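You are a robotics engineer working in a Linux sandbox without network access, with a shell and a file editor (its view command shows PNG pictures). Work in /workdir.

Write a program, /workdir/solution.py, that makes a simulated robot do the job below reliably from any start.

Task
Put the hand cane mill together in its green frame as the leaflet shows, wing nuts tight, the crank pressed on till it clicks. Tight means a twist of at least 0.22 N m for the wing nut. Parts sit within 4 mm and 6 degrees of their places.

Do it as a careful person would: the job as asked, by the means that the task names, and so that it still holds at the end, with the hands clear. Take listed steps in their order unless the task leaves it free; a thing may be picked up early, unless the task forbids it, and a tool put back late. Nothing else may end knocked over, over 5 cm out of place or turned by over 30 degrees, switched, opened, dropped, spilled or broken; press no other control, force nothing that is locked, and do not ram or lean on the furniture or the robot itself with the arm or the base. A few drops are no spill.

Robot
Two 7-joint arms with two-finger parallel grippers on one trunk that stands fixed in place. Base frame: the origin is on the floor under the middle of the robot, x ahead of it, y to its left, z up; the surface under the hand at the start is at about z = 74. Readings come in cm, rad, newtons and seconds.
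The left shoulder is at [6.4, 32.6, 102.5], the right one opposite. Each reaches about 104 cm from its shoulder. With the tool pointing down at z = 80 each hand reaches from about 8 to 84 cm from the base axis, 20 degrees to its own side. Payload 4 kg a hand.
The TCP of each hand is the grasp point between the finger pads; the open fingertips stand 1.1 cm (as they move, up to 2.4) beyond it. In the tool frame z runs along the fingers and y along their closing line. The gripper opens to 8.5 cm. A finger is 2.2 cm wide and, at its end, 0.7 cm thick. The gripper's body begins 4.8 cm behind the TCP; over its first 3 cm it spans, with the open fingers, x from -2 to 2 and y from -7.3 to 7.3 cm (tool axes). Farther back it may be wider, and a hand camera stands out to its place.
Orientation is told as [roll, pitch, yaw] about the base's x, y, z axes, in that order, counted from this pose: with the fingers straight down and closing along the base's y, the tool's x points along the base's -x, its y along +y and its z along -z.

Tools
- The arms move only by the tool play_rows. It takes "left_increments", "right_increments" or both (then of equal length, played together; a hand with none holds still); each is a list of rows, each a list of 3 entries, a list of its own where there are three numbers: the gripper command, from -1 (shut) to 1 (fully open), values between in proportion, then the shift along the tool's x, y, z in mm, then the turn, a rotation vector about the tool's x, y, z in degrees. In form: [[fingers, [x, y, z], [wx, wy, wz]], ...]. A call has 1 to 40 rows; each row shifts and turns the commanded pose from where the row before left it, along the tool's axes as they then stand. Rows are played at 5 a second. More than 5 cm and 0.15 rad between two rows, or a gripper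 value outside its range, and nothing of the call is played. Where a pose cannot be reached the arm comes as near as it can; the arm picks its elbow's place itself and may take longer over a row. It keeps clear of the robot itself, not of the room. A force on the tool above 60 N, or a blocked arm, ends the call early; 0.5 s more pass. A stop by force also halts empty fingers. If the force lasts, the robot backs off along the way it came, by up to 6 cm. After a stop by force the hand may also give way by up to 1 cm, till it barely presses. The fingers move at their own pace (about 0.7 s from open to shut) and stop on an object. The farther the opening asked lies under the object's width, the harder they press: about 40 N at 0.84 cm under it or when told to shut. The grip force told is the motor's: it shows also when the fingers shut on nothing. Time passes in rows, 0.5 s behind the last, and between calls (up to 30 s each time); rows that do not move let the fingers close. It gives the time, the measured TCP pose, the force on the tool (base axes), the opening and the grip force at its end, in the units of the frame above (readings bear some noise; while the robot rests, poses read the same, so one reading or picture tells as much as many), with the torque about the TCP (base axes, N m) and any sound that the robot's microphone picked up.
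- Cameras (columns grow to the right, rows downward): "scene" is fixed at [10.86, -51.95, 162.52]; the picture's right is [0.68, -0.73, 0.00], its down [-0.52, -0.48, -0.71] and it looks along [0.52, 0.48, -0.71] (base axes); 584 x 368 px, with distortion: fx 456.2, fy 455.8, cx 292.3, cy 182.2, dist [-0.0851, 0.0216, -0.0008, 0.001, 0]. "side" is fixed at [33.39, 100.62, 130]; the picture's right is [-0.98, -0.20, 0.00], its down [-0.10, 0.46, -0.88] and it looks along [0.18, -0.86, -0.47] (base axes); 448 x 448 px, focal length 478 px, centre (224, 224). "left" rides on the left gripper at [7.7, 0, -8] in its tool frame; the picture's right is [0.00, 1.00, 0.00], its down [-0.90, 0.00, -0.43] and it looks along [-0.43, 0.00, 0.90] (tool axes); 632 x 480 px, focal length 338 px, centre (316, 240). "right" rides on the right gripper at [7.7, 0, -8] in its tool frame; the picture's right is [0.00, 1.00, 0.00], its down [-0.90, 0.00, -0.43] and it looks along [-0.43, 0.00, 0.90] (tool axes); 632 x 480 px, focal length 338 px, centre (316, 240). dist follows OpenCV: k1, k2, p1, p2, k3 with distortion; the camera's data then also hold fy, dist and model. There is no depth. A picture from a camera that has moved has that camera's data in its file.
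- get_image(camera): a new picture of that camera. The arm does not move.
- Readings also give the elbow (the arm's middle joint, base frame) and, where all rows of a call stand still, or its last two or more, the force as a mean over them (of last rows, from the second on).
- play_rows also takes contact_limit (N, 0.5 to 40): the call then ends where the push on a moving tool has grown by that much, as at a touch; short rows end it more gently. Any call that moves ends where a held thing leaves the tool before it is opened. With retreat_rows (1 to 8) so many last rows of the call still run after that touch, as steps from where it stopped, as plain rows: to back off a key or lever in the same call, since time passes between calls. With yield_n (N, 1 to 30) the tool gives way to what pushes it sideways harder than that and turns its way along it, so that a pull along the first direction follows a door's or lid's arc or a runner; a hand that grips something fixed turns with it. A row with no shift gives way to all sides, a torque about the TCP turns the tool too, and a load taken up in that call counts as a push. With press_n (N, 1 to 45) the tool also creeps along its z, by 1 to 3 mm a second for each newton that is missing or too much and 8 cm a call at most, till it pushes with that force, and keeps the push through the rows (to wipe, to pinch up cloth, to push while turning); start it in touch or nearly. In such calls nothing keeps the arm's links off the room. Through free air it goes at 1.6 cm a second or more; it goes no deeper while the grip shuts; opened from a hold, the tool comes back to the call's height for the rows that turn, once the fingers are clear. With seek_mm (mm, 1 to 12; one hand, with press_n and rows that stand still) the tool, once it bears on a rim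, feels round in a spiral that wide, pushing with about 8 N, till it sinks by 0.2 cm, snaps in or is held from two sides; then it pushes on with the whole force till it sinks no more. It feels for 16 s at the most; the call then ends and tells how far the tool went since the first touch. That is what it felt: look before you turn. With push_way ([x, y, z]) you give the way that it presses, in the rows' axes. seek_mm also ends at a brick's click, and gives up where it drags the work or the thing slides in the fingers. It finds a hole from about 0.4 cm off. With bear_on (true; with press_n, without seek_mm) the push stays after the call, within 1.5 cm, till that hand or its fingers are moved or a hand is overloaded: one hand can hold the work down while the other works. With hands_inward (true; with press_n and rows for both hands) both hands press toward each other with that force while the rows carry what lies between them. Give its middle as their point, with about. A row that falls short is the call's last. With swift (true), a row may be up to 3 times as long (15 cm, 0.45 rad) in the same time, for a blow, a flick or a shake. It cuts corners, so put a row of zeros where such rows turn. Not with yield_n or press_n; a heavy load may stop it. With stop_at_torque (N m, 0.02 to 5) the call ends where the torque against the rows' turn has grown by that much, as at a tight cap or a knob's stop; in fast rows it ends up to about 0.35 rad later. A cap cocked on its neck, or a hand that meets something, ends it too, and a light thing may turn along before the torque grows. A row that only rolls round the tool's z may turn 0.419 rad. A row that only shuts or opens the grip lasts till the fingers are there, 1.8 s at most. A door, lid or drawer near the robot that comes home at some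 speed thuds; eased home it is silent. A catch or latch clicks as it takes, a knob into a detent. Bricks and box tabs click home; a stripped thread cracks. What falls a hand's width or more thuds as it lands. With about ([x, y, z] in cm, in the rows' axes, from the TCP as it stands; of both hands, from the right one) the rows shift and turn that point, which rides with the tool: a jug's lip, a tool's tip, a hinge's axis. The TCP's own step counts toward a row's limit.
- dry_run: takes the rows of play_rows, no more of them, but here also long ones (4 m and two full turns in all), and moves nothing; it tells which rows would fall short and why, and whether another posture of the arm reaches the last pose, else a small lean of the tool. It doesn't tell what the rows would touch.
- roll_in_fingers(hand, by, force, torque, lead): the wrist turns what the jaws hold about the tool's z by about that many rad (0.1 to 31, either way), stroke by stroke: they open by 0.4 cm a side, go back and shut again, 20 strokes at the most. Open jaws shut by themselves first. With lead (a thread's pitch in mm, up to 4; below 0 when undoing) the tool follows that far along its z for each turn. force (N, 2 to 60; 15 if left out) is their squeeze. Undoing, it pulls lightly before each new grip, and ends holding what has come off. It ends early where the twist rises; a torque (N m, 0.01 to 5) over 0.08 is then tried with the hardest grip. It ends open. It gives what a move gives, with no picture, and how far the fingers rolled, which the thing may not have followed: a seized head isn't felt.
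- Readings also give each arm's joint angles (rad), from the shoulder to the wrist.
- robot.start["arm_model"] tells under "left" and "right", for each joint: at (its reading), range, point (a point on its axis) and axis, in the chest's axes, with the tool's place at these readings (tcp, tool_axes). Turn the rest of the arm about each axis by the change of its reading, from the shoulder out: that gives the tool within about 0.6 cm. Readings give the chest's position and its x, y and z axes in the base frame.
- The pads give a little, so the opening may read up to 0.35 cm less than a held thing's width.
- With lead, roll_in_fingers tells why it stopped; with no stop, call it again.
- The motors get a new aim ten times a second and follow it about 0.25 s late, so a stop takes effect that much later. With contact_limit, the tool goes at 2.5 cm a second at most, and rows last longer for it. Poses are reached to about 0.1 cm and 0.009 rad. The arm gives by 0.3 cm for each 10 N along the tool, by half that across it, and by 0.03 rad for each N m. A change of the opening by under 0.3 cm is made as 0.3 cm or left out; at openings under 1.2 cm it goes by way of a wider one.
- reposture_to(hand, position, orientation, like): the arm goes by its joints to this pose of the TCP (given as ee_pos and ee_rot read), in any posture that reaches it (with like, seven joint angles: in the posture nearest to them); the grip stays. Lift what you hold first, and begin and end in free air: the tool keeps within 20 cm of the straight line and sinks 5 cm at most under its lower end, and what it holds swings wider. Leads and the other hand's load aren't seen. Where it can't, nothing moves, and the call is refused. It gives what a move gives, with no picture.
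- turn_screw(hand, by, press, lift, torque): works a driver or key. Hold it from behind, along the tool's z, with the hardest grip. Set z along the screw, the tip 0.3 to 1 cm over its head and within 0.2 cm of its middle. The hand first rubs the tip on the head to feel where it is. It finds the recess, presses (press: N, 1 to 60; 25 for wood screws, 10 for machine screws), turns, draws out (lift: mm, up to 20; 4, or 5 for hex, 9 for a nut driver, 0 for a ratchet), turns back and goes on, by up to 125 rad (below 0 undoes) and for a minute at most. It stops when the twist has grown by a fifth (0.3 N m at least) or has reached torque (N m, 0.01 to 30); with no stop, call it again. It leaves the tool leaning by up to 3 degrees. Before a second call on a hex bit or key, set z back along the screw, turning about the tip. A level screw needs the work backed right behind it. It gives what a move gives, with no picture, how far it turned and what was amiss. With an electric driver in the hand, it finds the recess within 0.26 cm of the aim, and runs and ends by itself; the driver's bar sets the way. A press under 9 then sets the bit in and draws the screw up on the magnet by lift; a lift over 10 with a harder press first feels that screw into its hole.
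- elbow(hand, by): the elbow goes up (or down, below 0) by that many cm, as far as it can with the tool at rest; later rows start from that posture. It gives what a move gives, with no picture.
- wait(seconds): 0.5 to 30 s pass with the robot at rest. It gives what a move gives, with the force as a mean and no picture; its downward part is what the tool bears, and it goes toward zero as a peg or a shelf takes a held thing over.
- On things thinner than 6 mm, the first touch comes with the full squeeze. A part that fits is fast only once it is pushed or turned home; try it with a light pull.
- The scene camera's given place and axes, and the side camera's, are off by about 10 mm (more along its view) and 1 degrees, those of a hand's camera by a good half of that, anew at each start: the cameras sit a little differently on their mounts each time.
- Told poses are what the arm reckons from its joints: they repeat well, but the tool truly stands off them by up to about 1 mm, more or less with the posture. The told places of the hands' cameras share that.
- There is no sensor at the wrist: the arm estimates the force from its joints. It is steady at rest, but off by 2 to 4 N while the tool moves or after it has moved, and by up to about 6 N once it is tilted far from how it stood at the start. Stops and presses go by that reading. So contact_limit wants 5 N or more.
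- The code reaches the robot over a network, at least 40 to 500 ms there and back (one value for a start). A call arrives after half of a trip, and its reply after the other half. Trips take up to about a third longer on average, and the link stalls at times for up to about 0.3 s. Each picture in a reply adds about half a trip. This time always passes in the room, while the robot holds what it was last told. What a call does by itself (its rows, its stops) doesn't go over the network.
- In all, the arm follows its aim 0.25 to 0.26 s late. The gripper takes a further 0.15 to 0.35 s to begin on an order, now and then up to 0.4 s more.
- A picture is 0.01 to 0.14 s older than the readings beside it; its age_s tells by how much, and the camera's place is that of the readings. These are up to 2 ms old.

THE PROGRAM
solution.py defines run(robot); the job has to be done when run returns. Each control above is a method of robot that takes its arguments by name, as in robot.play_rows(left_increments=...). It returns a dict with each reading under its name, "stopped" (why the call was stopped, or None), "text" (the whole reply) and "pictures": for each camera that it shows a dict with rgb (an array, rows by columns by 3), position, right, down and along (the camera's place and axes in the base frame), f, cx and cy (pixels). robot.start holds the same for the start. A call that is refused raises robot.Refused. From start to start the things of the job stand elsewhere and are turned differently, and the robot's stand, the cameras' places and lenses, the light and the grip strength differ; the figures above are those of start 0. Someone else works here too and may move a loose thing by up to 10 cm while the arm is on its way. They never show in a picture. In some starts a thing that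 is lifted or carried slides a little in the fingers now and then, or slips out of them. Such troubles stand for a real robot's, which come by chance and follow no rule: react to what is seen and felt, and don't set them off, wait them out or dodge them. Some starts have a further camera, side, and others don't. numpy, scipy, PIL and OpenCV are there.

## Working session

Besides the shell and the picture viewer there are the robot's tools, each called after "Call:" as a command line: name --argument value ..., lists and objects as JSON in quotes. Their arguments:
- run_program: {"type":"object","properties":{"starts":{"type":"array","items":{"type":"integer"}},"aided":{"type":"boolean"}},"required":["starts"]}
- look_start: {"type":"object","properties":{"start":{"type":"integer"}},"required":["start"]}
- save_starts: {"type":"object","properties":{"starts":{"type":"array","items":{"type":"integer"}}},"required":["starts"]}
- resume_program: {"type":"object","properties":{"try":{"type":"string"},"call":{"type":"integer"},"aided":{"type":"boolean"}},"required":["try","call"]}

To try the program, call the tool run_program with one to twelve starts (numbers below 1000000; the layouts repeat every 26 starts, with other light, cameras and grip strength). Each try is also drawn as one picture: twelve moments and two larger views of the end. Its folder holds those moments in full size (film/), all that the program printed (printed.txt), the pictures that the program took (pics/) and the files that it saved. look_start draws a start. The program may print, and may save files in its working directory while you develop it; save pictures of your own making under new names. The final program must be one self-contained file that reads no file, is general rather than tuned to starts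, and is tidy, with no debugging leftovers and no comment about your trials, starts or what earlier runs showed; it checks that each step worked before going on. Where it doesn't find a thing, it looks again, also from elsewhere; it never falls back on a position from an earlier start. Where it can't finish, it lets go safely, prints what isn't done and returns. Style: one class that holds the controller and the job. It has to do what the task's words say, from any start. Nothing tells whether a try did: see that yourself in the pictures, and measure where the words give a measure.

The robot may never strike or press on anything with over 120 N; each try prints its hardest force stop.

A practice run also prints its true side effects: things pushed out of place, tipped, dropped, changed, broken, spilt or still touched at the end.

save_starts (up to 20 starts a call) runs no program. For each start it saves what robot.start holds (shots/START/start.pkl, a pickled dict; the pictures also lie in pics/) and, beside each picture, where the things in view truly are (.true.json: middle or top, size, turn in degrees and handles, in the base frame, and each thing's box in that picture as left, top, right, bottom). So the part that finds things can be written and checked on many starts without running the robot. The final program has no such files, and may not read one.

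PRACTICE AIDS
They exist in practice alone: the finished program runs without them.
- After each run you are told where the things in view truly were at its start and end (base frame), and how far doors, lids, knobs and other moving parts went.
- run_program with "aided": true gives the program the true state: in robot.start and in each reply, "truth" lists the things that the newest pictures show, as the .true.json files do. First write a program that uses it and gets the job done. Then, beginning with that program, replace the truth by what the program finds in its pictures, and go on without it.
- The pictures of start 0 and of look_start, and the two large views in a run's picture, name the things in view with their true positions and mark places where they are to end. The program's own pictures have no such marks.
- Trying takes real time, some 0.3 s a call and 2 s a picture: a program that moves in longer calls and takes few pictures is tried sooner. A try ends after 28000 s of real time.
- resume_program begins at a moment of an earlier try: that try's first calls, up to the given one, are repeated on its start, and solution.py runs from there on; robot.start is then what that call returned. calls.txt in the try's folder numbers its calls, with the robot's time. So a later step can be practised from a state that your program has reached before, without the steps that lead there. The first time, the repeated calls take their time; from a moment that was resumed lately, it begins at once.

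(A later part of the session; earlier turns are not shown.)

```bash
cd /workdir; cat src/d_see.py src/e_find.py src/f_arm.py
```

```text
# ---------------------------------------------------------------- pictures

MODEL_ERROR, EDGE_RUN = 0.03, 2.5   # how far a model's edge may be off, and how much of it counts as one measurement


def make_view(rgb, focal, centre, **more):
    """A hand camera's picture with the strength and the direction of its edges."""
    level = cv2.GaussianBlur(np.log(rgb.astype(np.float32) + 40), (0, 0), 0.7)
    dx, dy = (cv2.Scharr(level, -1, *order, scale=1 / 32) for order in ((1, 0), (0, 1)))
    field = np.dstack([(dx * dx - dy * dy).mean(2), (2 * dx * dy).mean(2)])
    strength = np.linalg.norm(field, axis=2) ** 0.5
    return Record(rgb=rgb, focal=focal, centre=np.array(centre) - 0.5, size=np.array(rgb.shape[1::-1]),
                  edges=field / (strength[..., None] + 1e-6),
                  floor=max(2.0 * float(np.percentile(strength, 35)), 0.005), **more)


def pixels_of(view, points):
    """Where points in the camera's axes show."""
    return points[..., :2] / np.maximum(points[..., 2:], 0.5) * view.focal + view.centre


def in_picture(view, points, border=3):
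    pixels = pixels_of(view, points)
    return ((pixels > border) & (pixels < view.size - 1 - border)).all(-1) & (points[..., 2] > 1)


def edge_peaks(view, pixels, normals, reach, count=4):
    """Offsets and weights of the strongest edges that cross each normal within reach."""
    if not len(pixels):
        return np.zeros((2, 0, count))
    offsets = np.arange(-reach - 1, reach + 1.01, 0.5)
    grid = (pixels[:, None] + offsets[:, None] * normals[:, None]).astype(np.float32)
    along = np.c_[-normals[:, 1], normals[:, 0]].astype(np.float32)[:, None]
    field = sum(cv2.remap(view.edges, grid + k * along, None, cv2.INTER_CUBIC) for k in (-1, 0, 1)) / 3
    double = np.c_[normals[:, 0] ** 2 - normals[:, 1] ** 2, 2 * normals[:, 0] * normals[:, 1]]
    profile = np.einsum("nsk,nk->ns", field, double)
    before, here, after = profile[:, :-2], profile[:, 1:-1], profile[:, 2:]
    aligned = here > 0.75 * np.linalg.norm(field, axis=2)[:, 1:-1]
    height = np.where((here > before) & (here >= after) & (here > view.floor) & aligned, here, 0)
    exact = offsets[1:-1] + 0.25 * (after - before) / np.maximum(2 * here - before - after, 1e-6)
    nearby = cv2.dilate(height, np.ones((1, 11)))
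    weight = height / (height + 2.5 * view.floor) * (height / (nearby + 1e-6))
    best = np.argsort(-weight, axis=1)[:, :count]
    return np.take_along_axis(exact, best, 1).clip(-99, 99), np.take_along_axis(weight, best, 1)


def sight_of(view, model, T, blockers, reach):
    """The edges of a model at the pose T in the camera, paired with edges of the picture near them."""
    seen = visible(model, inv(T)[:3, 3])
    points = place(T, model.points[seen])
    keep = in_picture(view, points)
    for other, S, grow in blockers:
        back = inv(S)
        keep[keep] = ~hides(other, place(back, points[keep]), back[:3, 3], grow)
    seen, points = seen[keep], points[keep]
    start = pixels_of(view, points)
    steps = pixels_of(view, points + model.steps[seen] @ T[:3, :3].T) - start
    normals = unit(np.c_[-steps[:, 1], steps[:, 0]])
    offsets, weights = edge_peaks(view, start, normals, reach)
    return Record(view=view, points=model.points[seen], start=start, normals=normals, offsets=offsets,
                  weights=weights, length=np.linalg.norm(steps, axis=1))


def misses(sight, points, spread):
    """Each point's distance from its edge, and how much it counts."""
    gaps = ((pixels_of(sight.view, points) - sight.start) * sight.normals).sum(1)[:, None] - sight.offsets
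    likely = sight.weights * np.exp(-0.5 * (gaps / spread) ** 2)
    total = likely.sum(1)
    return (likely * gaps).sum(1) / (total + 1e-9), total / (total + 0.25)


def fit_edges(scene, sigmas, reaches=(10, 5, 3), start=None):
    """Finds the unknowns that lay the models' edges onto those of the pictures.

    scene(x) lists (view, model, its pose in the camera, blockers); sigmas tell how far from zero each
    unknown may be. Returns the unknowns, and for each entry the matched and the visible edge length.
    """
    sigmas = np.asarray(sigmas, float)
    x = np.zeros(len(sigmas)) if start is None else np.array(start, float)
    for reach in reaches:
        entries = scene(x)
        sights = [sight_of(*entry, reach) for entry in entries]
        poses = np.array([entry[2] for entry in entries])
        rates = np.array([[entry[2] for entry in scene(x + 1e-5 * e)] for e in np.eye(len(x))])
        rates, origin = (rates - poses)[:, :, :3] / 1e-5, x
        for spread in np.geomspace(0.6 * reach, 0.22 * reach, 6):
            normal, pull = np.diag(sigmas ** -2), x / sigmas ** 2
            for k, sight in enumerate(sights):
                extended = np.c_[sight.points, np.ones(len(sight.points))]
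                points = extended @ (poses[k, :3] + np.tensordot(x - origin, rates[:, k], 1)).T
                miss, trust = misses(sight, points, spread)
                scale = sight.view.focal / points[:, 2]
                flat = sight.normals * scale[:, None]
                slopes = np.c_[flat, -(flat * points[:, :2]).sum(1) / points[:, 2]]
                jacobian = (slopes[:, :, None] * extended[:, None]).reshape(-1, 12) @ rates[:, k].reshape(-1, 12).T
                variance = 0.25 * max(spread, 0.7) ** 2 + (MODEL_ERROR * scale) ** 2
                weighted = jacobian.T * (trust * sight.length / (EDGE_RUN * scale * variance))
                normal, pull = normal + weighted @ jacobian, pull + weighted @ miss
            x = x - 1.3 * np.linalg.solve(normal, pull)
    support = [(sight.length @ np.minimum(1.3 * misses(sight, place(entry[2], sight.points), 0.9)[1], 1),
                sight.length.sum()) for sight, entry in zip(sights, scene(x))]
    return x, np.array(support)


# ---------------------------------------------------------------- searching the table

BINS, SAMPLES = 8, 56


def silhouette(view, model, T):
    """Which pixels a model at the pose T in the camera covers."""
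    mask = np.zeros(view.size[::-1], np.uint8)
    for solid in model.solids:
        points = place(T, solid)
        if points[:, 2].max() > 1:
            cv2.fillConvexPoly(mask, cv2.convexHull(pixels_of(view, points).round().astype(np.int32)), 1)
    return mask


def grown(image, radius):
    return cv2.dilate(image, cv2.getStructuringElement(cv2.MORPH_ELLIPSE, (2 * radius + 1, 2 * radius + 1)))


def responses(view, covered, radius):
    """For each direction and pixel, how surely an edge lies near; nothing where the picture is covered."""
    strength = np.linalg.norm(view.edges, axis=2)
    maps = np.zeros((BINS, view.size[1] + 2, view.size[0] + 2), np.float32)
    for k, angle in enumerate(np.arange(BINS) * 2 * np.pi / BINS):
        along = view.edges @ np.float32([np.cos(angle), np.sin(angle)])
        sure = (along - view.floor).clip(0) / (np.abs(along) + 2 * view.floor) * (along > 0.8 * strength) * ~covered
        near = cv2.GaussianBlur(grown(sure, radius - 1), (0, 0), 0.5 * radius)
        maps[k, 1:-1, 1:-1] = (near - 0.6 * cv2.blur(near, (8 * radius, 8 * radius)) - 0.12) * ~covered
    return maps


def outline_table(model, rest):
    """Edge points and their directions as seen from each height and side, for a model lying at rest."""
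    table = np.zeros((7, 24, 2, SAMPLES, 3), np.float32)
    for slope, side in np.ndindex(table.shape[:2]):
        way = place(turn(Z, 15 * side) @ turn(Y, 11 * slope + 4), Z)
        seen = visible(model, place(inv(rest), 35 * way + place(rest, model.middle)))
        steps = model.steps[seen] @ rest[:3, :3].T
        run = np.cumsum(np.linalg.norm(np.cross(steps, way), axis=1))
        picks = np.searchsorted(run, (np.arange(SAMPLES) + 0.5) / SAMPLES * run[-1])
        table[slope, side] = place(rest, model.points[seen[picks]]), steps[picks]
    return table


def match_outlines(view, maps, table, spots, yaws, height):
    """How well the outlines match at each spot (they lie close together) and yaw (degrees)."""
    back = inv(view.camera).astype(np.float32)
    middle = spots.mean(0)
    way = unit(view.camera[:3, 3] - middle - height * Z)
    slope = int(np.clip(round((np.degrees(np.arccos(way[2])) - 4) / 11), 0, 6))
    sides = np.round((np.degrees(np.arctan2(way[1], way[0])) - yaws) / 15).astype(int) % 24
    turned = back[:3, :3] @ Rotation.from_euler("z", yaws[:, None], degrees=True).as_matrix().astype(np.float32)
    points, steps = np.moveaxis(table[slope, sides] @ turned.transpose(0, 2, 1)[:, None], 1, 0)
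    here = points + place(back, middle)
    du, dv = np.moveaxis(pixels_of(view, here + steps) - pixels_of(view, here), -1, 0)
    bins = np.round(np.arctan2(-du, dv) * BINS / np.pi).astype(np.int32) % BINS
    x, y, z = (points[..., k] + place(back, spots.astype(np.float32))[:, k, None, None] for k in range(3))
    scale = np.float32(view.focal) / z.clip(0.5)
    u, v = ((w * scale + np.float32(centre + 1.5)).clip(0, size + 1).astype(np.int32)
            for w, centre, size in zip((x, y), view.centre, view.size))
    return maps.ravel().take((bins * maps.shape[1] + v) * maps.shape[2] + u).mean(2)


def search(views, covers, kind, lie, low, high, level, count=5):
    """The likeliest poses of a kind of thing in one of its lies, between two corners of the table."""
    step = float(np.clip(kind.model.radius / 7, 0.4, 1.2))
    yaws = np.linspace(0, lie.period, int(np.radians(lie.period) * kind.model.radius / step) + 1, endpoint=False)
    if lie.table is None:
        lie.table = outline_table(kind.model, lie.pose)
    height = place(lie.pose, kind.model.middle)[2]
    middle = np.r_[(np.array(low) + high) / 2, level]
    maps, busy = [], []
    for view, covered in zip(views, covers):
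        scale = view.focal / max(min(np.linalg.norm(view.camera[:3, 3] - middle), 38), 15)
        maps.append(responses(view, covered, max(round(0.55 * step * scale), 2)))
        busy.append(grown(np.uint8(maps[-1].max(0)[1:-1, 1:-1] > 0.2), round(0.5 * kind.model.radius * scale)) > 0)
    found = []
    for x, y in itertools.product(*(np.arange(a, b, 8 * step) for a, b in zip(low, high))):
        spots = box(x + step * np.arange(8), y + step * np.arange(8), (level,))
        votes, seeing = np.zeros(len(spots)), []
        for k, view in enumerate(views):
            points = place(inv(view.camera), spots + height * Z)
            u, v = pixels_of(view, points).astype(int).clip(0, view.size - 1).T
            seen = in_picture(view, points) & ~covers[k][v, u]
            votes += seen * np.where(busy[k][v, u], 1, -2)
            seeing += [k] * int(seen.any())
        spots = spots[votes > 0]
        if len(spots):
            scores = sum(match_outlines(views[k], maps[k], lie.table, spots, yaws, height) for k in seeing)
            for _ in range(2):
                i, j = np.unravel_index(scores.argmax(), scores.shape)
                found.append((scores[i, j] / len(seeing) ** 0.6, pose(spots[i]) @ turn(Z, yaws[j]) @ lie.pose))
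                scores[:, np.abs((yaws - yaws[j] + lie.period / 2) % lie.period - lie.period / 2) < 25] = -9
    best = []
    for _, T in sorted(found, key=lambda entry: -entry[0]):
        if len(best) < count and all(d > 2.5 * step or a > 20 for d, a in (apart(T, other) for other in best)):
            best.append(T)
    return best


# ---------------------------------------------------------------- the arms

DOWN = turn(Y, 180)
MOUNT = pose((7.707, 0, -7.94)) @ turn(Y, -25.52) @ turn(Z, 90)
SWIVELS = np.radians(np.arange(-30, 76, 15))


def make_arm(name, joints, chest):
    """An arm's measures, taken from its model with all joints turned back to zero."""
    T, points, axes = chest, [], []
    for at, point, axis in zip(joints["at"], joints["point"], unit(np.array(joints["axis"]))):
        points.append(place(T, point))
        axes.append(T[:3, :3] @ axis)
        T = T @ pose(point) @ turn(axis, -np.degrees(at)) @ inv(pose(point))
    tool = T @ pose(joints["tcp"], Rotation.from_matrix(np.transpose(joints["tool_axes"])).as_matrix())
    upper, fore, hand = np.diff([points[1][2], points[3][2], points[5][2], tool[2, 3]])
    return Record(name=name, side=np.sign(axes[0][2]), shoulder=np.r_[points[0][:2], points[1][2]], upper=upper,
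                  fore=fore, hand=hand, upright=tool[:3, :3], limits=np.array(joints["range"]).T,
                  mount=MOUNT, opening=FULL_OPEN, held=None, grip=None, parked=False, way_out=[])


def bend(axes, way):
    """Turns axes about their z and then their y till z points along the way: both angles and the new axes."""
    x, y, z = np.moveaxis(np.einsum("...ji,...j->...i", axes, way), -1, 0)
    spin, lean = np.arctan2(y, x), np.arccos(z.clip(-1, 1))
    across = np.einsum("...ij,...j->...i", axes, np.stack([-np.sin(spin), np.cos(spin), 0 * x], -1))
    return spin, lean, np.stack([np.cross(across, way), across, way], -1)


def postures(arm, poses):
    """For each pose the joint angles at several places of the elbow and wrist, and how awkward each is."""
    poses = np.asarray(poses)[:, None]
    reach = poses[..., :3, 3] - arm.hand * poses[..., :3, 2] - arm.shoulder
    span, way = np.linalg.norm(reach, axis=-1, keepdims=True), unit(reach)
    along = ((arm.upper ** 2 - arm.fore ** 2 + span ** 2) / (2 * span)).clip(-arm.upper, arm.upper)
    up = unit(Z - way * way[..., 2:])
    outward = np.cos(SWIVELS)[:, None] * up + arm.side * np.sin(SWIVELS)[:, None] * np.cross(way, up)
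    elbow = along * way + np.sqrt(arm.upper ** 2 - along ** 2) * outward
    q1, q2, axes = bend(np.eye(3), unit(elbow))
    q3, q4, axes = bend(axes, unit(reach - elbow))
    backward = np.abs(q1) + np.abs(q3) > np.pi
    q1, q2, q3 = q1 + np.pi * backward, np.where(backward, -q2, q2), q3 + np.pi * backward
    q5, q6, axes = bend(axes, poses[..., :3, 2] + 0 * elbow)
    rolled = np.swapaxes(axes, -1, -2) @ poses[..., :3, :3] @ arm.upright.T
    q7 = np.arctan2(rolled[..., 1, 0], rolled[..., 0, 0])
    angles = np.concatenate([np.stack([q1, q2, -q3, q4, -q5, q6, -q7], -1),
                             np.stack([q1, q2, -q3, q4, np.pi - q5, -q6, np.pi - q7], -1)], 1)
    angles = (angles * np.resize((arm.side, 1), 7) + np.pi) % (2 * np.pi) - np.pi
    margin = np.minimum(angles - arm.limits[0], arm.limits[1] - angles).min(-1)
    stretch = span[..., 0] - arm.upper - arm.fore
    cramped = (16 - reach[..., 0]).clip(0)
    cost = (4 * (0.3 - margin).clip(0) + 3 * (0.45 - np.abs(angles[..., 5])).clip(0) + 0.05 * (stretch + 6).clip(0) ** 2
            + 0.5 * np.abs(np.tile(SWIVELS, 2) - 0.45) + 0.3 * np.abs(angles[..., 4]) + 0.1 * cramped
            + 1.5 * (angles[..., 5] < 0) + 0.5 * (np.abs(angles[..., 6]) - 2).clip(0))
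    return angles, np.where((margin < 0.05) | (stretch > -0.3), np.inf, cost)


def posture_for(arm, T):
    """The most comfortable joint angles at a pose."""
    angles, cost = postures(arm, [T])
    return angles[0, cost.argmin()]


def reaches(arm, poses):
    return np.isfinite(postures(arm, poses)[1].min(1))


def leaning(lean, toward, roll):
    """A tool that leans from the vertical toward an azimuth; at roll 0 its camera is on that side."""
    return turn(Z, toward) @ turn(Y, 180 - lean) @ turn(Z, 180 + roll)


def looking(tool, target, distance):
    """The tool, shifted so that its camera looks at the target from a distance."""
    camera = tool @ MOUNT
    return moved(tool, target - camera[:3, 3] - distance * camera[:3, 2])


def drawn_in(arm, T):
    """T, leant away from the shoulder and then brought toward it, as far as it takes to be within easy reach."""
    outward = unit((T[:3, 3] - arm.shoulder) * (1, 1, 0))
    for lean, back in [(lean, 0) for lean in range(0, 30, 3)] + [(30, back) for back in range(40)]:
        near = pose(T[:3, 3] - back * outward, (turn(np.cross(outward, Z), lean * (T[2, 2] < -0.6)) @ T)[:3, :3])
        if np.linalg.norm(place(near, -arm.hand * Z) - arm.shoulder) < arm.upper + arm.fore - 1.5:
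            break
    return near


def backed(arm, T, back):
    """The tool drawn back along its fingers, as straight as the arm's reach allows."""
    return drawn_in(arm, T @ shift(z=-back))


def sweep(A, B, winding=0, pace=None):
    """Poses from A to B, with so many further whole turns about the tool's z.

    They lie a pace apart; with no pace they are set for a brisk move that starts and ends softly.
    """
    axis = np.cross(A[:3, 2], B[:3, 2])
    swing = np.degrees(np.arctan2(np.linalg.norm(axis), A[:3, 2] @ B[:3, 2]))
    left = inv(turn(unit(axis), swing) @ A) @ B
    roll = np.degrees(np.arctan2(left[1, 0], left[0, 0])) + 360 * winding
    length = apart(A, B)[0]
    count = int(max(length / pace if pace else max(length / 3, length ** 0.5), np.hypot(swing, roll) / 5.4)) + 1
    shares = np.arange(1, count + 1) / count
    return [pose(A[:3, 3] + share * (B - A)[:3, 3], (turn(unit(axis), share * swing) @ A @ turn(Z, share * roll))[:3, :3])
            for share in (shares if pace else shares ** 2 * (3 - 2 * shares))]


def through(poses, pace=None):
    return [T for A, B in zip(poses, poses[1:]) for T in sweep(A, B, 0, pace)]


def rows_for(start, poses, opening):
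    steps = [untwist(inv(A) @ B) for A, B in zip([start] + poses, poses)]
    return [[2 * opening / FULL_OPEN - 1, (10 * step[:3]).tolist(), np.degrees(step[3:]).tolist()] for step in steps]


def unwinds(arm, poses):
    """Whether the last joint would have to pass its end on the way through the poses."""
    return bool((np.abs(np.diff(postures(arm, poses)[0][:, len(SWIVELS) // 2, 6])) > np.pi).any())
```

```bash
cd /workdir; cat src/h_move.py src/i_sight.py
```

```text
# ---------------------------------------------------------------- the robot at work

TABLE_LOW, TABLE_HIGH = (28, -66), (102, 62)
LIFT = np.array([(0, 0, 2.0)])
SURE = 0.45
PATIENCE, HOPELESS = 12, 25
PITCH, NUT_OPENING, TIGHT = 0.1, 4.4, 0.5
EMPTY, SKIM = 0.08, 0.12


class MillAssembler:
    """Controls the robot and does the job. A step that goes wrong raises a RuntimeError and is tried again."""

    def __init__(self, robot):
        self.robot = robot
        chest = pose(robot.start["chest position"], np.transpose(robot.start["chest axes"]))
        self.arms = [make_arm(name, robot.start["arm_model"][name], chest) for name in ("left", "right")]
        self.kinds = make_kinds()
        self.things, self.frame, self.level = [], None, 74.0
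        self.clicked, self.setbacks, self.aim = False, [], None
        self.take_readings(robot.start)

    # ------------------------------------------------------------ moving

    def call(self, name, **arguments):
        reply = getattr(self.robot, name)(**arguments)
        self.take_readings(reply)
        return reply

    def take_readings(self, reply):
        for arm in self.arms:
            if arm.name + "_ee_pos" in reply:
                rot = Rotation.from_euler("xyz", reply[arm.name + "_ee_rot"]).as_matrix()
                self.set_tool(arm, pose(reply[arm.name + "_ee_pos"], rot) @ DOWN)
                arm.width, arm.torque = reply[arm.name + "_gripper_width"], np.array(reply[arm.name + "_wrist_torque"])
                arm.joints = np.array(reply[arm.name + "_joint angles"])
                arm.wound = -arm.side * np.degrees(arm.joints[6])
        self.clicked |= any(sound in str(reply.get("heard")) for sound in ("click", "snap"))

    @staticmethod
    def set_tool(arm, T):
        arm.at = T
        if arm.held:
            arm.held.pose = T @ inv(arm.grip.tool)

    def play(self, arm, poses, **options):
        """Takes the tool through the poses; tells whether nothing stopped it."""
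        rows = rows_for(arm.at, poses, arm.opening)
        for first in range(0, len(rows), 40):
            reply = self.call("play_rows", **{arm.name + "_increments": rows[first:first + 40]}, **options)
            if reply["stopped"]:
                return False
            if "out of reach" in reply["text"] and unlike(arm.at, poses[:first + 40][-1]) > 0.3:
                raise RuntimeError("the arm is at the end of its reach")
        return True

    def glide(self, arm, *poses):
        """Moves straight from pose to pose, through free air."""
        if not self.play(arm, through([arm.at, *poses])):
            raise RuntimeError("the hand was stopped on its way")

    def feel(self, arm, *poses, force=7, pace=0.5):
        """Moves straight from pose to pose till it touches; tells whether it touched nothing."""
        return self.play(arm, through([arm.at, *poses], pace), contact_limit=force)

    def set_fingers(self, arm, opening):
        if opening != arm.opening:
            arm.opening = opening
            self.play(arm, [arm.at])

    def room(self, T, width, held=None, grip=None, apart_from=None, enough=1.5):
        """How far a hand at T, and what it holds, stay from the table and from the other things."""
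        bodies = [(hand_model(round(width, 1)).whole, T)] + ([(held.kind.model, T @ inv(grip))] if held else [])
        others = [thing for thing in self.things if thing is not held and thing is not apart_from]
        for model, at in bodies:
            enough = min(enough, place(at, model.corners)[:, 2].min() - self.level)
            for thing in others:
                enough = gap(model, at, thing.kind.model, thing.pose, enough) if enough > 0 else enough
        return enough

    def freedom(self, thing, T, enough):
        """How far a thing at the pose T stays from all others; below zero it would cut into one."""
        return min(gap(thing.kind.model, T, other.kind.model, other.pose, enough) for other in self.things if other is not thing)

    def room_for(self, arm, T):
        if arm.held:
            return self.room(T, arm.grip.width, arm.held, arm.grip.tool)
        return self.room(T, arm.opening)

    def routes(self, arm, target):
        """Clear ways to the target within the arm's reach, the short ones first."""
        ends = [(T, self.room_for(arm, T)) for T in (arm.at, target)]

        def clear(T):
            needed = min(1.4, *(0.7 * room - 0.05 + 0.12 * max(np.dot(apart(T, end), (1, 0.1)) - 3, 0) for end, room in ends))
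            return self.room_for(arm, T) >= needed

        top = max(arm.at[2, 3], target[2, 3])
        for rise in (None, 0, 3, 6, 10, 15, 20, 26):
            first, last = (T if rise is None or top + rise - T[2, 3] < 1 else drawn_in(arm, moved(T, (top + rise - T[2, 3]) * Z))
                           for T, _ in ends)
            ways = [sweep(first, last, winding) for winding in (0, 1, -1)]
            for way in sorted(ways, key=lambda way: (unwinds(arm, [first] + way), len(way)))[:2]:
                path = ([] if first is arm.at else sweep(arm.at, first)) + way + ([] if last is target else sweep(last, target))
                if not reaches(arm, path[len(path) > 1:]).all() or not all(clear(T) for T in path[::4] + path):
                    break
                yield path

    def follow_route(self, arm, target):
        """Goes to the target by a route that the arm's joints allow; tells whether there was one."""
        for path in itertools.islice(self.routes(arm, target), 4):
            rows = rows_for(arm.at, path[::-(len(path) // 30 + 1)][::-1], arm.opening)
            if "short" not in self.robot.dry_run(**{arm.name + "_increments": rows})["text"]:
                if not self.play(arm, path):
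                    raise RuntimeError("the hand was stopped on its way")
                return True
        return False

    def reposture(self, arm, T):
        self.call("reposture_to", hand=arm.name, position=T[:3, 3].tolist(), like=posture_for(arm, T).tolist(),
                  orientation=Rotation.from_matrix((T @ DOWN)[:3, :3]).as_euler("xyz").tolist())

    def travel(self, arm, target):
        """Takes the hand to the target, with the other one out of the way."""
        for other in self.arms:
            if other is not arm and not other.parked:
                self.park(other)
        arm.parked = False
        if not self.follow_route(arm, target):
            aloft = (52, -42 * arm.side, self.level + 36)
            self.follow_route(arm, drawn_in(arm, pose(aloft, arm.at[:3, :3])))
            if arm.at[2, 3] > self.level + 33:
                self.reposture(arm, drawn_in(arm, pose(aloft, target[:3, :3])))
            if not self.follow_route(arm, target):
                raise RuntimeError("there is no clear way for the hand")

    def park(self, arm):
        arm.parked = True
        T = moved(leaning(15, -20 * arm.side, 0), (56, -52 * arm.side, self.level + 28))
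        if not self.follow_route(arm, T):
            self.follow_route(arm, drawn_in(arm, pose(T[:3, 3], arm.at[:3, :3])))
        if apart(arm.at, T)[0] < 5 and np.abs(arm.joints - posture_for(arm, T)).max() > 1.2:
            self.reposture(arm, T)

    # ------------------------------------------------------------ seeing

    def look(self, arm):
        picture = self.call("get_image", camera=arm.name)["pictures"][arm.name]
        axes = Rotation.from_matrix(np.transpose([picture["right"], picture["down"], picture["along"]]))
        self.set_tool(arm, pose(picture["position"], axes.as_matrix()) @ inv(MOUNT))
        return make_view(picture["rgb"], picture["f"], (picture["cx"], picture["cy"]), tool=arm.at,
                         camera=arm.at @ arm.mount, fingers=hand_model(round(max(arm.width, 0), 1)).fingers)

    def look_from(self, arm, T):
        self.travel(arm, T)
        return self.look(arm)

    def blockers(self, view, thing):
        """What may hide a thing in a picture."""
        back = inv(view.camera)
        return [(view.fingers, back @ view.tool, 0.1)] + [(other.kind.model, back @ other.pose, 0.03)
                                                          for other in self.things if other is not thing]

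    def cover(self, view, thing):
        """The pixels that show the fingers, or other things that this one doesn't lie on."""
        under = self.kinds["roller rest"].model if "roller" in thing.kind.name else None
        masks = [silhouette(view, model, T) for model, T, _ in self.blockers(view, thing) if model is not under]
        return grown(np.max(masks, axis=0), 3) > 0

    def refit(self, thing, T, views, axes, sigmas, reaches):
        """The pose near T that suits the pictures best, and the share of the edges that they bear out.

        The sigmas tell how far the thing may be shifted along the axes and turned about them.
        """
        sights = [(view, inv(view.camera) @ axes, self.blockers(view, thing)) for view in views]
        base = inv(axes) @ T
        x, support = fit_edges(lambda x: [(view, thing.kind.model, seen @ twist(x) @ base, blockers)
                                          for view, seen, blockers in sights], sigmas, reaches)
        matched, length = support.sum(0)
        return Record(pose=axes @ twist(x) @ base, matched=matched, support=matched / (length + 60))

    def best_match(self, thing, views, low, high, lies, known=(), count=4):
        """The best of the known poses and of those that a search of the table turns up.

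        Of the lies that suit one place, the one that explains more edges is preferred.
        """
        kind, covers = thing.kind, [self.cover(view, thing) for view in views]
        found = [T for lie in lies for T in search(views, covers, kind, lie, low, high, self.level, count)]
        matches = [Record(pose=thing.pose, support=0, matched=0)]
        for T in [*known, *found]:
            middle = place(T, kind.model.middle)
            seeing = [view for view in views if in_picture(view, place(inv(view.camera), middle), -10)]
            if seeing:
                nearest = min(np.linalg.norm(view.camera[:3, 3] - middle) for view in seeing)
                height = 0.3 if self.near_seat(thing, T) else 0.03
                matches.append(self.refit(thing, T, seeing, pose(middle), [1, 1, height, kind.wobble, kind.wobble, 0.2],
                                          (7, 4, 3) if nearest > 26 else (14, 7, 4, 3)))
        best = max(matches, key=lambda match: match.support)
        rivals = [match for match in matches if apart(*(T @ pose(kind.model.middle) for T in (match.pose, best.pose)))[0] < 2]
        return max(rivals, key=lambda match: match.support ** 3 * match.matched)

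    @staticmethod
    def near_seat(thing, T):
        return any(apart(T, seat)[0] < 3 for seat in thing.seats)

    def calibrate(self, arm, views):
        """Finds the camera's true place on the hand, from pictures of the frame and of the finger pads."""
        pads, start = pads_model(), self.frame.pose

        def scene(x):
            back = inv(MOUNT @ twist(x[:6]))
            entries = [(view, self.frame.kind.model, back @ inv(view.tool) @ start @ twist(x[6:]), [(view.fingers, back, 0.15)])
                       for view in views]
            return entries + [(view, pads, back, []) for view in views[:3] * with_pads]

        x = np.r_[untwist(inv(MOUNT) @ arm.mount), np.zeros(6)]
        for with_pads, reaches in ((False, (24, 16, 12, 8, 5)), (True, (12, 8, 5, 3))):
            x, support = fit_edges(scene, [0.7] * 3 + [0.012] * 3 + [1, 1, 0.5, 0.001, 0.001, 0.05], reaches, x)
        if support[:, 0].sum() < 0.45 * support[:, 1].sum():
            raise RuntimeError("the frame isn't seen well")
        arm.mount, self.frame.pose = MOUNT @ twist(x[:6]), start @ twist(x[6:])
        for view in views:
            view.camera = view.tool @ arm.mount

    def survey(self):
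        """Calibrates both cameras and finds everything on the table."""
        def overhead(arm, x, y):
            return looking(leaning(25, 0, 0), (x, -y * arm.side, self.level), 38)

        for arm in self.arms:
            self.reposture(arm, overhead(arm, 46, 38))
            arm.parked = True
        views, places = [], []
        for arm in self.arms:
            own = [self.look(arm)] + [self.look_from(arm, overhead(arm, x, y)) for x, y in ((76, 40), (76, 12), (50, 8))]
            if not self.frame:
                self.frame = Record(kind=self.kinds["frame"], pose=shift(x=100), fitted=True, seats=[])
                self.frame.pose = self.best_match(self.frame, own[2:], (50, -25), (80, 25), self.frame.kind.lies).pose
                self.things.append(self.frame)
            middle = place(self.frame.pose, 9 * Z)
            for lean, toward, roll in ((55, 20, 0), (25, 30, 90), (25, 10, -90)):
                own.append(self.look_from(arm, looking(leaning(lean, toward * arm.side, roll * arm.side), middle, 29)))
            self.calibrate(arm, own)
            views, places = views + own, places + [self.frame.pose]
        self.frame.pose = between(*places, 0.5)
        self.level = self.frame.pose[2, 3]
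        for kind in list(self.kinds.values())[1:]:
            for _ in range(kind.count):
                thing = Record(kind=kind, pose=shift(x=100), fitted=False, source=None, seats=[])
                match = self.best_match(thing, views, TABLE_LOW, TABLE_HIGH, kind.lies[:2 if kind.name == "wing nut" else 1])
                thing.pose, thing.seen = match.pose, match.support > SURE
                self.things.append(thing)
        for thing in self.things:
            if thing.kind.pinches and not thing.seen:
                try:
                    self.find_again(thing)
                except LookupError as trouble:
                    self.report(trouble)

    def check_place(self, thing, view):
        """Looks for a thing near its known place; tells whether the picture bears it out."""
        middle = place(thing.pose, thing.kind.model.middle)[:2]
        known = [thing.pose, *thing.seats * self.near_seat(thing, thing.pose)]
        match = self.best_match(thing, [view], middle - 2.5, middle + 2.5, lies_like(thing), known, 3)
        if match.support > SURE:
            thing.pose = min((match.pose @ twin for twin in thing.kind.twins), key=lambda T: apart(T, thing.pose)[1])
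        return match.support > SURE

    def viewpoints(self, arm, spot):
        """Clear poses within reach from which the camera sees a spot of the table from different sides."""
        bearing = azimuth(spot - arm.shoulder)
        for roll in (0, 70, -70):
            poses = (looking(leaning(lean, bearing, roll), spot, distance) for lean in (25, 40, 55) for distance in (29, 35))
            yield from itertools.islice((T for T in poses if reaches(arm, [T])[0] and self.room(T, FULL_OPEN, enough=4) >= 4), 1)

    def find_again(self, thing):
        """Searches for a thing that isn't where it was: first round that place, then all over the table."""
        last = place(thing.pose, thing.kind.model.middle)
        known = [T for T in (thing.pose, thing.source, *thing.seats) if T is not None]
        spots = [(x, y) for x in (46, 64, 82) for y in (-48, -24, 0, 24, 48)]
        for x, y in [last[:2]] + sorted(spots, key=lambda spot: np.linalg.norm(spot - last[:2])):
            arm = self.arms[int(y < 0)]
            views = []
            for T in self.viewpoints(arm, np.array([x, y, self.level])):
                self.travel(arm, T)
                self.set_fingers(arm, FULL_OPEN)
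                views.append(self.look(arm))
                match = self.best_match(thing, views, (x - 15, y - 15), (x + 15, y + 15), thing.kind.lies, known)
                if match.support > SURE and len(views) > 1:
                    thing.pose, thing.seen = match.pose, True
                    return
                if match.support < 0.7 * SURE and len(views) > 1:
                    break
        raise LookupError(f"the {thing.kind.name} can't be found")

    def confirm(self, thing, T, view, axes, doubt, sigmas, guesses):
        """A thing's pose in a picture: close to T, unless a looser fit or one from the guesses is clearly better."""
        steady = self.refit(thing, T, [view], axes, doubt * np.repeat((1, 0.13), 3), (8, 5, 3) if doubt > 0.03 else (4, 3))
        best, least = steady, self.freedom(thing, steady.pose, 0) - 0.2
        for guess in [T, *guesses]:
            match = self.refit(thing, guess, [view], axes, sigmas, (14, 7, 4, 3))
            if (match.support > max(steady.support + 0.1, best.support) and match.matched > 1.1 * steady.matched
                    and self.freedom(thing, match.pose, 0) > least):
                best = match
            if guess is T and best.support > 0.55:
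                break
        return best

    def check_grip(self, arm, view):
        """Measures how the held thing sits in the fingers."""
        thing, axes = arm.held, view.tool @ shift(z=1.5)
        guesses = [axes @ shift(x, 0, z) @ turn(Y, angle) @ inv(axes) @ thing.pose
                   for x, z, angle in itertools.product((0, -0.6, 0.6), (0, 0.7), (0, -12, 12))]
        match = self.confirm(thing, thing.pose, view, axes, arm.grip.doubt, [0.4, 0.06, 0.4, 0.02, 0.15, 0.03], guesses)
        if match.support < 0.3:
            raise RuntimeError(f"the {thing.kind.name} isn't seen in the fingers")
        grip = arm.grip
        thing.pose, grip.tool, grip.doubt = match.pose, inv(match.pose) @ view.tool, 0.015
        if unlike(grip.tool, grip.planned.tool) > 0.7:
            grip.planned = Record(tool=grip.tool, width=grip.width, cost=0)

    def drift(self, view, near):
        """How far the frame stands off its known pose in this picture, most exactly near a point."""
        match = self.refit(self.frame, self.frame.pose, [view], pose(near), [0.12] * 3 + [0.003] * 3, (7, 4, 3))
        return match.pose @ inv(self.frame.pose)
```

```bash
cd /workdir; cat src/j_plan.py src/k_skills.py
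```

```text
    # ------------------------------------------------------------ planning

    def drawbacks(self, thing, spots):
        """How much the things round each spot of the table would hinder a hand that takes a thing there."""
        columns = (spots[:, None] + np.outer((0.3, 3, 6), Z)).reshape(-1, 3)
        free = np.min([distance(other.kind.model, place(inv(other.pose), columns)).reshape(-1, 3).min(1)
                       for other in self.things if other is not thing], axis=0) - thing.kind.model.radius
        return 4 * (7 - free).clip(0) + 40 * (1.5 - free).clip(0, 1)

    def free_spots(self, thing):
        """Free places on the table to put a thing down: near where it is, and where one hand or both work well."""
        grid = box(np.arange(38, 82, 3), np.arange(-51, 52, 3), (self.level,))
        drawbacks = self.drawbacks(thing, grid)
        wishes = [thing.pose[:2, 3], (46, -14), (46, 14), (58, -32), (58, 32)]
        return grid[list({np.argmin(np.linalg.norm(grid[:, :2] - wish, axis=1) + drawbacks) for wish in wishes})]

    def way_up(self, thing):
        """Shifts that take a thing up from where it lies, and out from under what stands close by."""
        def room(aside):
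            return min(self.freedom(thing, moved(thing.pose, aside + up * Z), 0.7) for up in (0.6, 2, 4, 6)) - 0.15 * aside.any()

        aside = max([0 * X] + [1.5 * place(turn(Z, heading), X) for heading in range(0, 360, 45)], key=room)
        return aside + np.outer((2, 0.6), Z) if aside.any() else LIFT

    def stops_for(self, thing, step):
        """Where a thing is now, its seats, and places to put it down for a new grip."""
        def stop(rest, entry=LIFT, cost=0, seat=False, left_at=None):
            T = rest if left_at is None else left_at
            return Record(rest=rest, pose=T, path=[moved(rest if seat else T, by) for by in entry] + [T], cost=cost, seat=seat)

        frame, kind = self.frame.pose, thing.kind
        entry = step.entry @ frame[:3, :3].T
        way = unit(entry[-1])
        seats = [stop(T, entry, cost + drop, True, moved(T, drop * way))
                 for seat, cost in step.seats for twin in kind.twins for T in [frame @ seat @ twin] for drop in step.drops]
        rests = [stop(T @ lie.pose, cost=0.01 * apart(T, thing.pose)[0] + 0.2 * bool(k), left_at=T @ tilted)
                 for spot in self.free_spots(thing) for k, lie in enumerate(kind.lies) for tilted in lie.tilted
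                 for T in (pose(spot) @ turn(Z, yaw) for yaw in range(0, lie.period, 30))]
        if thing.source is not None:
            rests.append(stop(thing.source, cost=0.5))
        here, off = stop(thing.pose, self.way_up(thing)), (thing.pose - seats[0].rest)[:3, 3]
        if np.linalg.norm(np.cross(off, way)) < 1 and -0.5 < off @ way < entry[-1] @ way:
            here = stop(thing.pose, entry - (off @ way) * way, seat=True)
        return [here] + seats + rests, range(1, len(seats) + 1)

    def hold_costs(self, stops, grasps, step):
        """What each grasp by each arm costs at each stop, judged by reach and by the room above the table."""
        grips, widths = np.array([grasp.tool for grasp in grasps]), np.array([grasp.width for grasp in grasps])
        tools, hovers = (np.array([stop.path[k] for stop in stops])[:, None] @ grips for k in (-1, 0))
        lean = np.degrees(np.arccos(-tools[..., 2, 2].clip(-1, 1)))
        possible = lean < 70
        for width in set(widths):
            corners = hand_model(round(width, 1)).whole.corners
            corners = corners[ConvexHull(corners).vertices]
            rows = tools[:, widths == width, 2]
            possible[:, widths == width] &= (rows[..., :3] @ corners.T).min(-1) + rows[..., 3] > self.level + 0.08
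        if step.name == "wing nut":
            possible[[stop.seat for stop in stops]] &= (grips[:, 2, 2] < -0.999) & (widths < 1)
        costs = np.full((len(stops), 2, len(grasps)), np.inf)
        for k, arm in enumerate(self.arms):
            costs[:, k][possible] = np.maximum(*(postures(arm, T[possible])[1].min(1) for T in (tools, hovers)))
        for arm, failed in self.setbacks:
            alike = np.linalg.norm((tools - failed)[..., :3, :] * (4, 4, 4, 1), axis=(-2, -1)) < 1.5
            costs[:, int(arm is self.arms[1])][alike] += 3
        costs += (0.012 * lean + np.add.outer([stop.cost for stop in stops], [0.5 * grasp.cost for grasp in grasps]))[:, None]
        return costs.reshape(len(stops), -1)

    def crowding(self, thing, stop, arm, grasp):
        """The cost of what stands in the hand's way at a stop."""
        tool = stop.pose @ grasp.tool
        opening = grasp.width + (RELEASE if stop.seat else SLACK)
        way_in = through([T @ grasp.tool for T in stop.path], 1.5) + [stop.path[0] @ grasp.tool]
        way_out = [tool] + [backed(arm, tool, back) for back in (2, 4, 6.5, 9)]
        if not reaches(arm, way_in + way_out).all():
            return np.inf
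        room = 1.0
        for T, width in [(T, opening) for T in way_out] + [(T, grasp.width) for T in way_in]:
            room = self.room(T, width, apart_from=thing, enough=room) if room > 0.05 else room
        if room <= 0.05:
            return np.inf
        hidden = self.hidden(thing, stop.pose, (tool @ MOUNT)[:3, 3])
        return 0.25 * (1 - room) / (room + 0.1) + 5 * hidden ** 3

    def hidden(self, thing, T, eye):
        """The share of a thing's edges at the pose T that other things hide from the eye."""
        model = thing.kind.model
        points = place(T, model.points[visible(model, place(inv(T), eye))[::3]])
        return np.any([hides(other.kind.model, place(inv(other.pose), points), place(inv(other.pose), eye))
                       for other in self.things if other is not thing], axis=0).mean()

    def plan(self, thing, step):
        """The next leg of a thing's way to its seat, if there is one: the arm, its grasp and both ends."""
        stops, ends = self.stops_for(thing, step)
        holder = self.holder()
        grasps = grasps_of(thing.kind) + ([holder.grip.planned] if holder else [])
        holds = list(itertools.product(self.arms, grasps))
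        costs = self.hold_costs(stops, grasps, step)
        checked = np.zeros(costs.shape, bool)
        if holder:
            costs[0], checked[0] = [0 if arm is holder and grasp is holder.grip.planned else np.inf for arm, grasp in holds], True
        while True:
            total, legs = cheapest_chain(costs, ends)
            if total > HOPELESS:
                return None
            unchecked = [(stop, hold) for start, hold, end in legs for stop in (start, end) if not checked[stop, hold]]
            if not unchecked:
                arm, grasp = holds[legs[0][1]]
                return Record(arm=arm, grasp=grasp, start=stops[0], stop=stops[legs[0][2]], cost=total, legs=len(legs))
            for stop, hold in sorted(set(unchecked)):
                costs[stop, hold] += self.crowding(thing, stops[stop], *holds[hold])
                checked[stop, hold] = True
                if costs[stop, hold] == np.inf:
                    break

    def plan_nudge(self, thing):
        """An arm and a stroke of its fingers that draw a thing toward the robot and into the open, if there is one."""
        model = thing.kind.model
        middle = np.r_[place(thing.pose, model.middle)[:2], self.level]
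        least = self.freedom(thing, thing.pose, 0.6) - 0.1
        shifts = []
        for way in (place(turn(Z, heading), X) for heading in range(0, 360, 15)):
            clear = itertools.takewhile(lambda n: self.freedom(thing, moved(thing.pose, n * way), 0.6) > least, range(1, 21))
            shifts += [n * way for n in clear if n % 4 == 0]
        spots = middle + np.reshape(shifts, (-1, 3))
        costs = (self.drawbacks(thing, spots) + 0.3 * np.linalg.norm(spots - middle, axis=1)
                 + 3 * np.maximum(40 - spots[:, 0], np.abs(spots[:, 1]) - 50).clip(0)
                 + 2 * (np.min([np.linalg.norm((spots - arm.shoulder)[:, :2], axis=1) for arm in self.arms], axis=0) - 64).clip(0))
        arms = sorted(self.arms, key=lambda arm: np.linalg.norm(middle - arm.shoulder))
        grips = [(1.3, 0), (1.3, 0.5), (1.3, -0.5), (0.1, 0.5), (0.1, -0.5), (0.1, 1), (0.1, -1)]
        for by in (spots - middle)[np.argsort(costs)]:
            for (opening, aside), lean, roll in itertools.product(grips, (0, 15, 25, 35, 45), (0, 180)):
                hand = hand_model(opening)
                T = moved(leaning(lean, azimuth(-by), roll), middle + aside * np.cross(Z, unit(by)))
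                T = moved(T, (self.level + 0.2 - place(T, hand.whole.corners)[:, 2].min()) * Z)
                if not any(reaches(arm, [T])[0] for arm in arms):
                    continue
                while min(gap(hand.whole, moved(T, up * Z), model, thing.pose, 1) for up in (0, 1.5, 3, 6)) < 0.5:
                    T = moved(T, -0.3 * unit(by))
                stroke = [moved(T, 6 * Z), T, moved(T, by + 0.5 * unit(by))]
                able = [arm for arm in arms if reaches(arm, stroke).all()]
                if able and all(self.room(T, opening, apart_from=thing) > 0.15 for T in [stroke[1]] + through(stroke, 1.5)):
                    return Record(arm=able[0], opening=opening, stroke=stroke, by=by)
        return None

    # ------------------------------------------------------------ handling

    def take(self, thing, leg):
        """Grips a thing, looking at it on the way; tells whether it lay as planned."""
        arm, grasp, planned = leg.arm, leg.grasp, thing.pose
        opening = grasp.width + (RELEASE if leg.start.seat else SLACK)
        for back in (9, 4):
            T = backed(arm, thing.pose @ grasp.tool, back)
            if back == 9:
                self.travel(arm, T)
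            elif not self.feel(arm, T):
                raise RuntimeError(f"something is in the way to the {thing.kind.name}")
            arm.opening = max(opening, 1.3)
            thing.seen = self.check_place(thing, self.look(arm))
            if not thing.seen or unlike(planned, thing.pose) > 1.2:
                return False
        T = thing.pose @ grasp.tool
        if not self.feel(arm, backed(arm, T, 3.5), T @ shift(z=-0.6)) or (
                not self.feel(arm, T, pace=0.2) and apart(arm.at, T)[0] > 0.3):
            self.glide(arm, backed(arm, T, 4))
            raise RuntimeError(f"the fingers struck the {thing.kind.name}")
        if place(T, hand_model(grasp.width).fingers.corners)[:, 2].min() < self.level + 0.35:
            self.feel(arm, moved(T, -1.2 * Z), force=5, pace=0.12)
            T = moved(T, ((arm.at - T)[2, 3] + SKIM) * Z)
            self.glide(arm, T)
        if grasp.width > 1.5:
            self.set_fingers(arm, grasp.width - 0.25)
        self.set_fingers(arm, 0)
        if not max(grasp.width - 0.5, EMPTY) < arm.width < grasp.width + 0.3:
            self.let_go(arm, opening)
            raise RuntimeError(f"the fingers missed the {thing.kind.name}")
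        thing.source, arm.held = None if leg.start.seat else thing.pose, thing
        arm.grip = Record(tool=inv(thing.pose) @ T, width=grasp.width, planned=grasp, doubt=0.06)
        return True

    def lift(self, arm, stop):
        """Takes the held thing up from where it lay."""
        if not self.feel(arm, *(moved(arm.at, (T - stop.pose)[:3, 3]) for T in stop.path[-2::-1]), force=25):
            self.let_go(arm, arm.grip.width + RELEASE)
            raise RuntimeError("the part doesn't come up")
        self.check_grip(arm, self.look(arm))

    def nudge(self, thing):
        """Draws a thing that no grip can take to a better place, with the sides of the fingers."""
        found = self.plan_nudge(thing)
        if not found:
            raise RuntimeError(f"no grip takes the {thing.kind.name} to its place")
        arm = found.arm
        self.travel(arm, found.stroke[0])
        self.set_fingers(arm, found.opening)
        if self.feel(arm, found.stroke[1]):
            self.feel(arm, found.stroke[2], force=12)
            thing.pose = moved(thing.pose, (arm.at - found.stroke[1])[:3, 3])
        self.glide(arm, moved(arm.at, -0.5 * unit(found.by)), moved(arm.at, 6 * Z - unit(found.by)))
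        thing.seen = False

    def let_go(self, arm, opening):
        arm.held = None
        self.set_fingers(arm, max(opening, 1.3))
        self.glide(arm, backed(arm, arm.at, 4))

    def put_down(self, arm, stop):
        self.travel(arm, stop.path[0] @ arm.grip.tool)
        self.check_grip(arm, self.look(arm))
        T = stop.pose @ arm.grip.tool
        if not self.feel(arm, moved(T, 0.5 * Z)):
            self.glide(arm, moved(T, LIFT[0]))
            raise RuntimeError(f"something lies under the {arm.held.kind.name}")
        self.feel(arm, moved(T, -0.05 * Z), force=5, pace=0.15)
        arm.held.pose = stop.rest
        self.let_go(arm, arm.grip.width + SLACK)

    def set_aside(self, arm):
        """Puts down what the hand holds without knowing how it holds it."""
        thing = arm.held
        spot = min(self.free_spots(thing), key=lambda spot: np.linalg.norm(spot - (52, -28 * arm.side, self.level)))
        T = pose(spot + (2 * thing.kind.model.radius + 4) * Z, leaning(0, azimuth(arm.at[:3, 0]), 0)[:3, :3])
        self.travel(arm, T)
        self.feel(arm, pose(spot + 2 * Z, T[:3, :3]), force=6)
        self.let_go(arm, FULL_OPEN)
        thing.seen = False

    def sight(self, arm, stop):
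        """Measures the held part and the frame in one picture; returns the stop's path as it is seen from here."""
        view = self.look(arm)
        self.check_grip(arm, view)
        drift = self.drift(view, stop.path[-2][:3, 3])
        return [drift @ T for T in stop.path]

    def line_up(self, arm, stop):
        """Brings the held part exactly before its seat; returns the rest of its way, for the tool."""
        for tries in range(3):
            path = self.sight(arm, stop)
            miss = unlike(arm.held.pose, path[-2])
            if miss < 0.08 or tries == 2:
                return [T @ arm.grip.tool for T in path[-2:]]
            self.glide(arm, between(arm.at, path[-2] @ arm.grip.tool, 0.6 if tries or miss < 0.15 else 1))

    def insert(self, arm, stop):
        """Brings the held part to its seat, gently."""
        name = arm.held.kind.name
        self.travel(arm, stop.path[0] @ arm.grip.tool)
        path = self.sight(arm, stop)
        if self.crowding(arm.held, stop, arm, arm.grip.planned) == np.inf:
            raise RuntimeError(f"the {name} has slid in the fingers")
        arm.way_out = [path[0] @ arm.grip.tool]
        for T in path[1:-1]:
            if not self.feel(arm, T @ arm.grip.tool, force=8):
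                raise RuntimeError(f"the {name} touched something on its way in")
            arm.way_out.insert(0, arm.at)
        for _ in range(4):
            before, home = self.line_up(arm, stop)
            way = unit((home - before)[:3, 3])
            self.feel(arm, before, moved(home, 0.1 * way), force=8, pace=0.3)
            seat = self.sight(arm, stop)[-1]
            if unlike(arm.held.pose, seat) < 0.35:
                return
            self.glide(arm, moved(arm.at, (before - arm.at)[:3, 3] @ way * way))
        raise RuntimeError(f"the {name} doesn't go in")

    def press_on(self, arm, stop):
        """Presses the crank onto its spigot till it clicks."""
        way = unit((stop.path[-1] - stop.path[-2])[:3, 3])
        for force in (30, 36, 44):
            if not self.clicked:
                self.play(arm, [arm.at] * 10, press_n=force, push_way=(way @ arm.at[:3, :3]).tolist())
        self.play(arm, [arm.at] * 10, press_n=2, push_way=(way @ arm.at[:3, :3]).tolist())
        if not self.clicked and self.feel(arm, moved(arm.at, -0.8 * way), force=6, pace=0.08):
            raise RuntimeError("the crank doesn't click")

    def roll(self, arm, degrees, sink=0.0, **options):
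        """Turns the hand about its own axis, clockwise from above; tells whether nothing stopped it."""
        count = int(abs(degrees) / 12.1) + 1
        return self.play(arm, [arm.at @ turn(Z, degrees * k / count) @ shift(z=sink * k / count) for k in range(1, count + 1)], **options)

    def tighten(self, arm, idle):
        """Turns a nut on in small steps; tells whether the twist rose well over its idle reading."""
        twists = [0]
        while arm.width > EMPTY and len(twists) < 10:
            self.roll(arm, 4)
            twists.append(arm.torque[2] - idle)
            if np.mean(twists[-2:]) > TIGHT or arm.width > 0.55 and twists[-1] > 0.6 * TIGHT:
                return True
        return False

    def screw_down(self, arm, stop):
        """Turns a nut down its stud by half turns, holding its wings by their faces, till it is tight."""
        nut, arm.held = arm.held, None
        grip = pose(arm.grip.planned.tool[2, 3] * Z, DOWN[:3, :3])
        idle, tight = [0], False
        for stroke in range(40):
            angle = np.clip(100 - arm.wound, 20, 240)
            if EMPTY < arm.width < 0.8:
                if self.roll(arm, angle, PITCH * angle / 360, stop_at_torque=0.35, **({} if stroke else {"press_n": 4})):
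                    idle.append(arm.torque[2])
                else:
                    tight = self.tighten(arm, np.mean(idle))
            self.set_fingers(arm, NUT_OPENING)
            if arm.wound > 40 and not tight:
                self.roll(arm, -180)
            wings = self.measure_nut(arm, nut, arm.at @ inv(grip), stop.rest)
            if tight and (nut.pose - stop.rest)[2, 3] < 0.3:
                stop.rest = pose(stop.rest[:3, 3], nut.pose[:3, :3])
                return
            if tight:
                raise RuntimeError("the wing nut jams on its stud")
            self.glide(arm, wings @ grip)
            self.set_fingers(arm, 0)
        raise RuntimeError("the wing nut doesn't get tight")

    def measure_nut(self, arm, nut, near, seat):
        """Measures how a nut stands on its stud; returns its pose as it is seen from here."""
        view = self.look(arm)
        drift = self.drift(view, seat[:3, 3])
        stud = place(drift, seat[:3, 3])
        for yaws, ups in (((0,), (0, 0.2, -0.2)), (range(-80, 100, 20), (0, 0.4, -0.4))):
            guesses = (shift(*stud[:2], near[2, 3] + up) @ turn(Z, azimuth(near[:3, 0]) + yaw) for yaw in yaws for up in ups)
            match = max((self.refit(nut, T, [view], T, [0.03, 0.03, 0.2, 0.003, 0.003, 0.1], (8, 5, 3)) for T in guesses),
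                        key=lambda match: match.support)
            if match.support > SURE:
                break
        if match.support < 0.35:
            nut.seen = False
            raise RuntimeError("the wing nut isn't seen on its stud")
        nut.pose = inv(drift) @ match.pose
        return shift(*stud[:2], match.pose[2, 3]) @ turn(Z, azimuth(match.pose[:3, 0]))

    def sits(self, arm, thing, seat):
        """Looks whether a part that was let go lies in its seat; the crank may have swung about its spigot."""
        swings = thing.kind.name == "crank"
        if swings:
            self.call("wait", seconds=4)
        view = self.look(arm)
        middle = place(seat, thing.kind.model.middle)
        drift = self.drift(view, middle)
        if swings:
            seat = inv(drift) @ max((self.refit(thing, drift @ seat @ turn(Y, angle), [view], drift @ seat,
                                                (0.01, 0.01, 0.01, 0.001, 0.2, 0.001), (14, 7, 4))
                                     for angle in range(0, 360, 15)), key=lambda match: match.matched * match.support).pose
        match = self.confirm(thing, drift @ seat, view, pose(middle), 0.05, [0.4] * 3 + [0.06] * 3,
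                             [drift @ moved(seat, up * Z) for up in (0.5, 1, 1.7, 2.5)])
        thing.pose, thing.seen = inv(drift) @ match.pose, match.support > 0.3
        return thing.seen and unlike(thing.pose, seat) < 0.4
```

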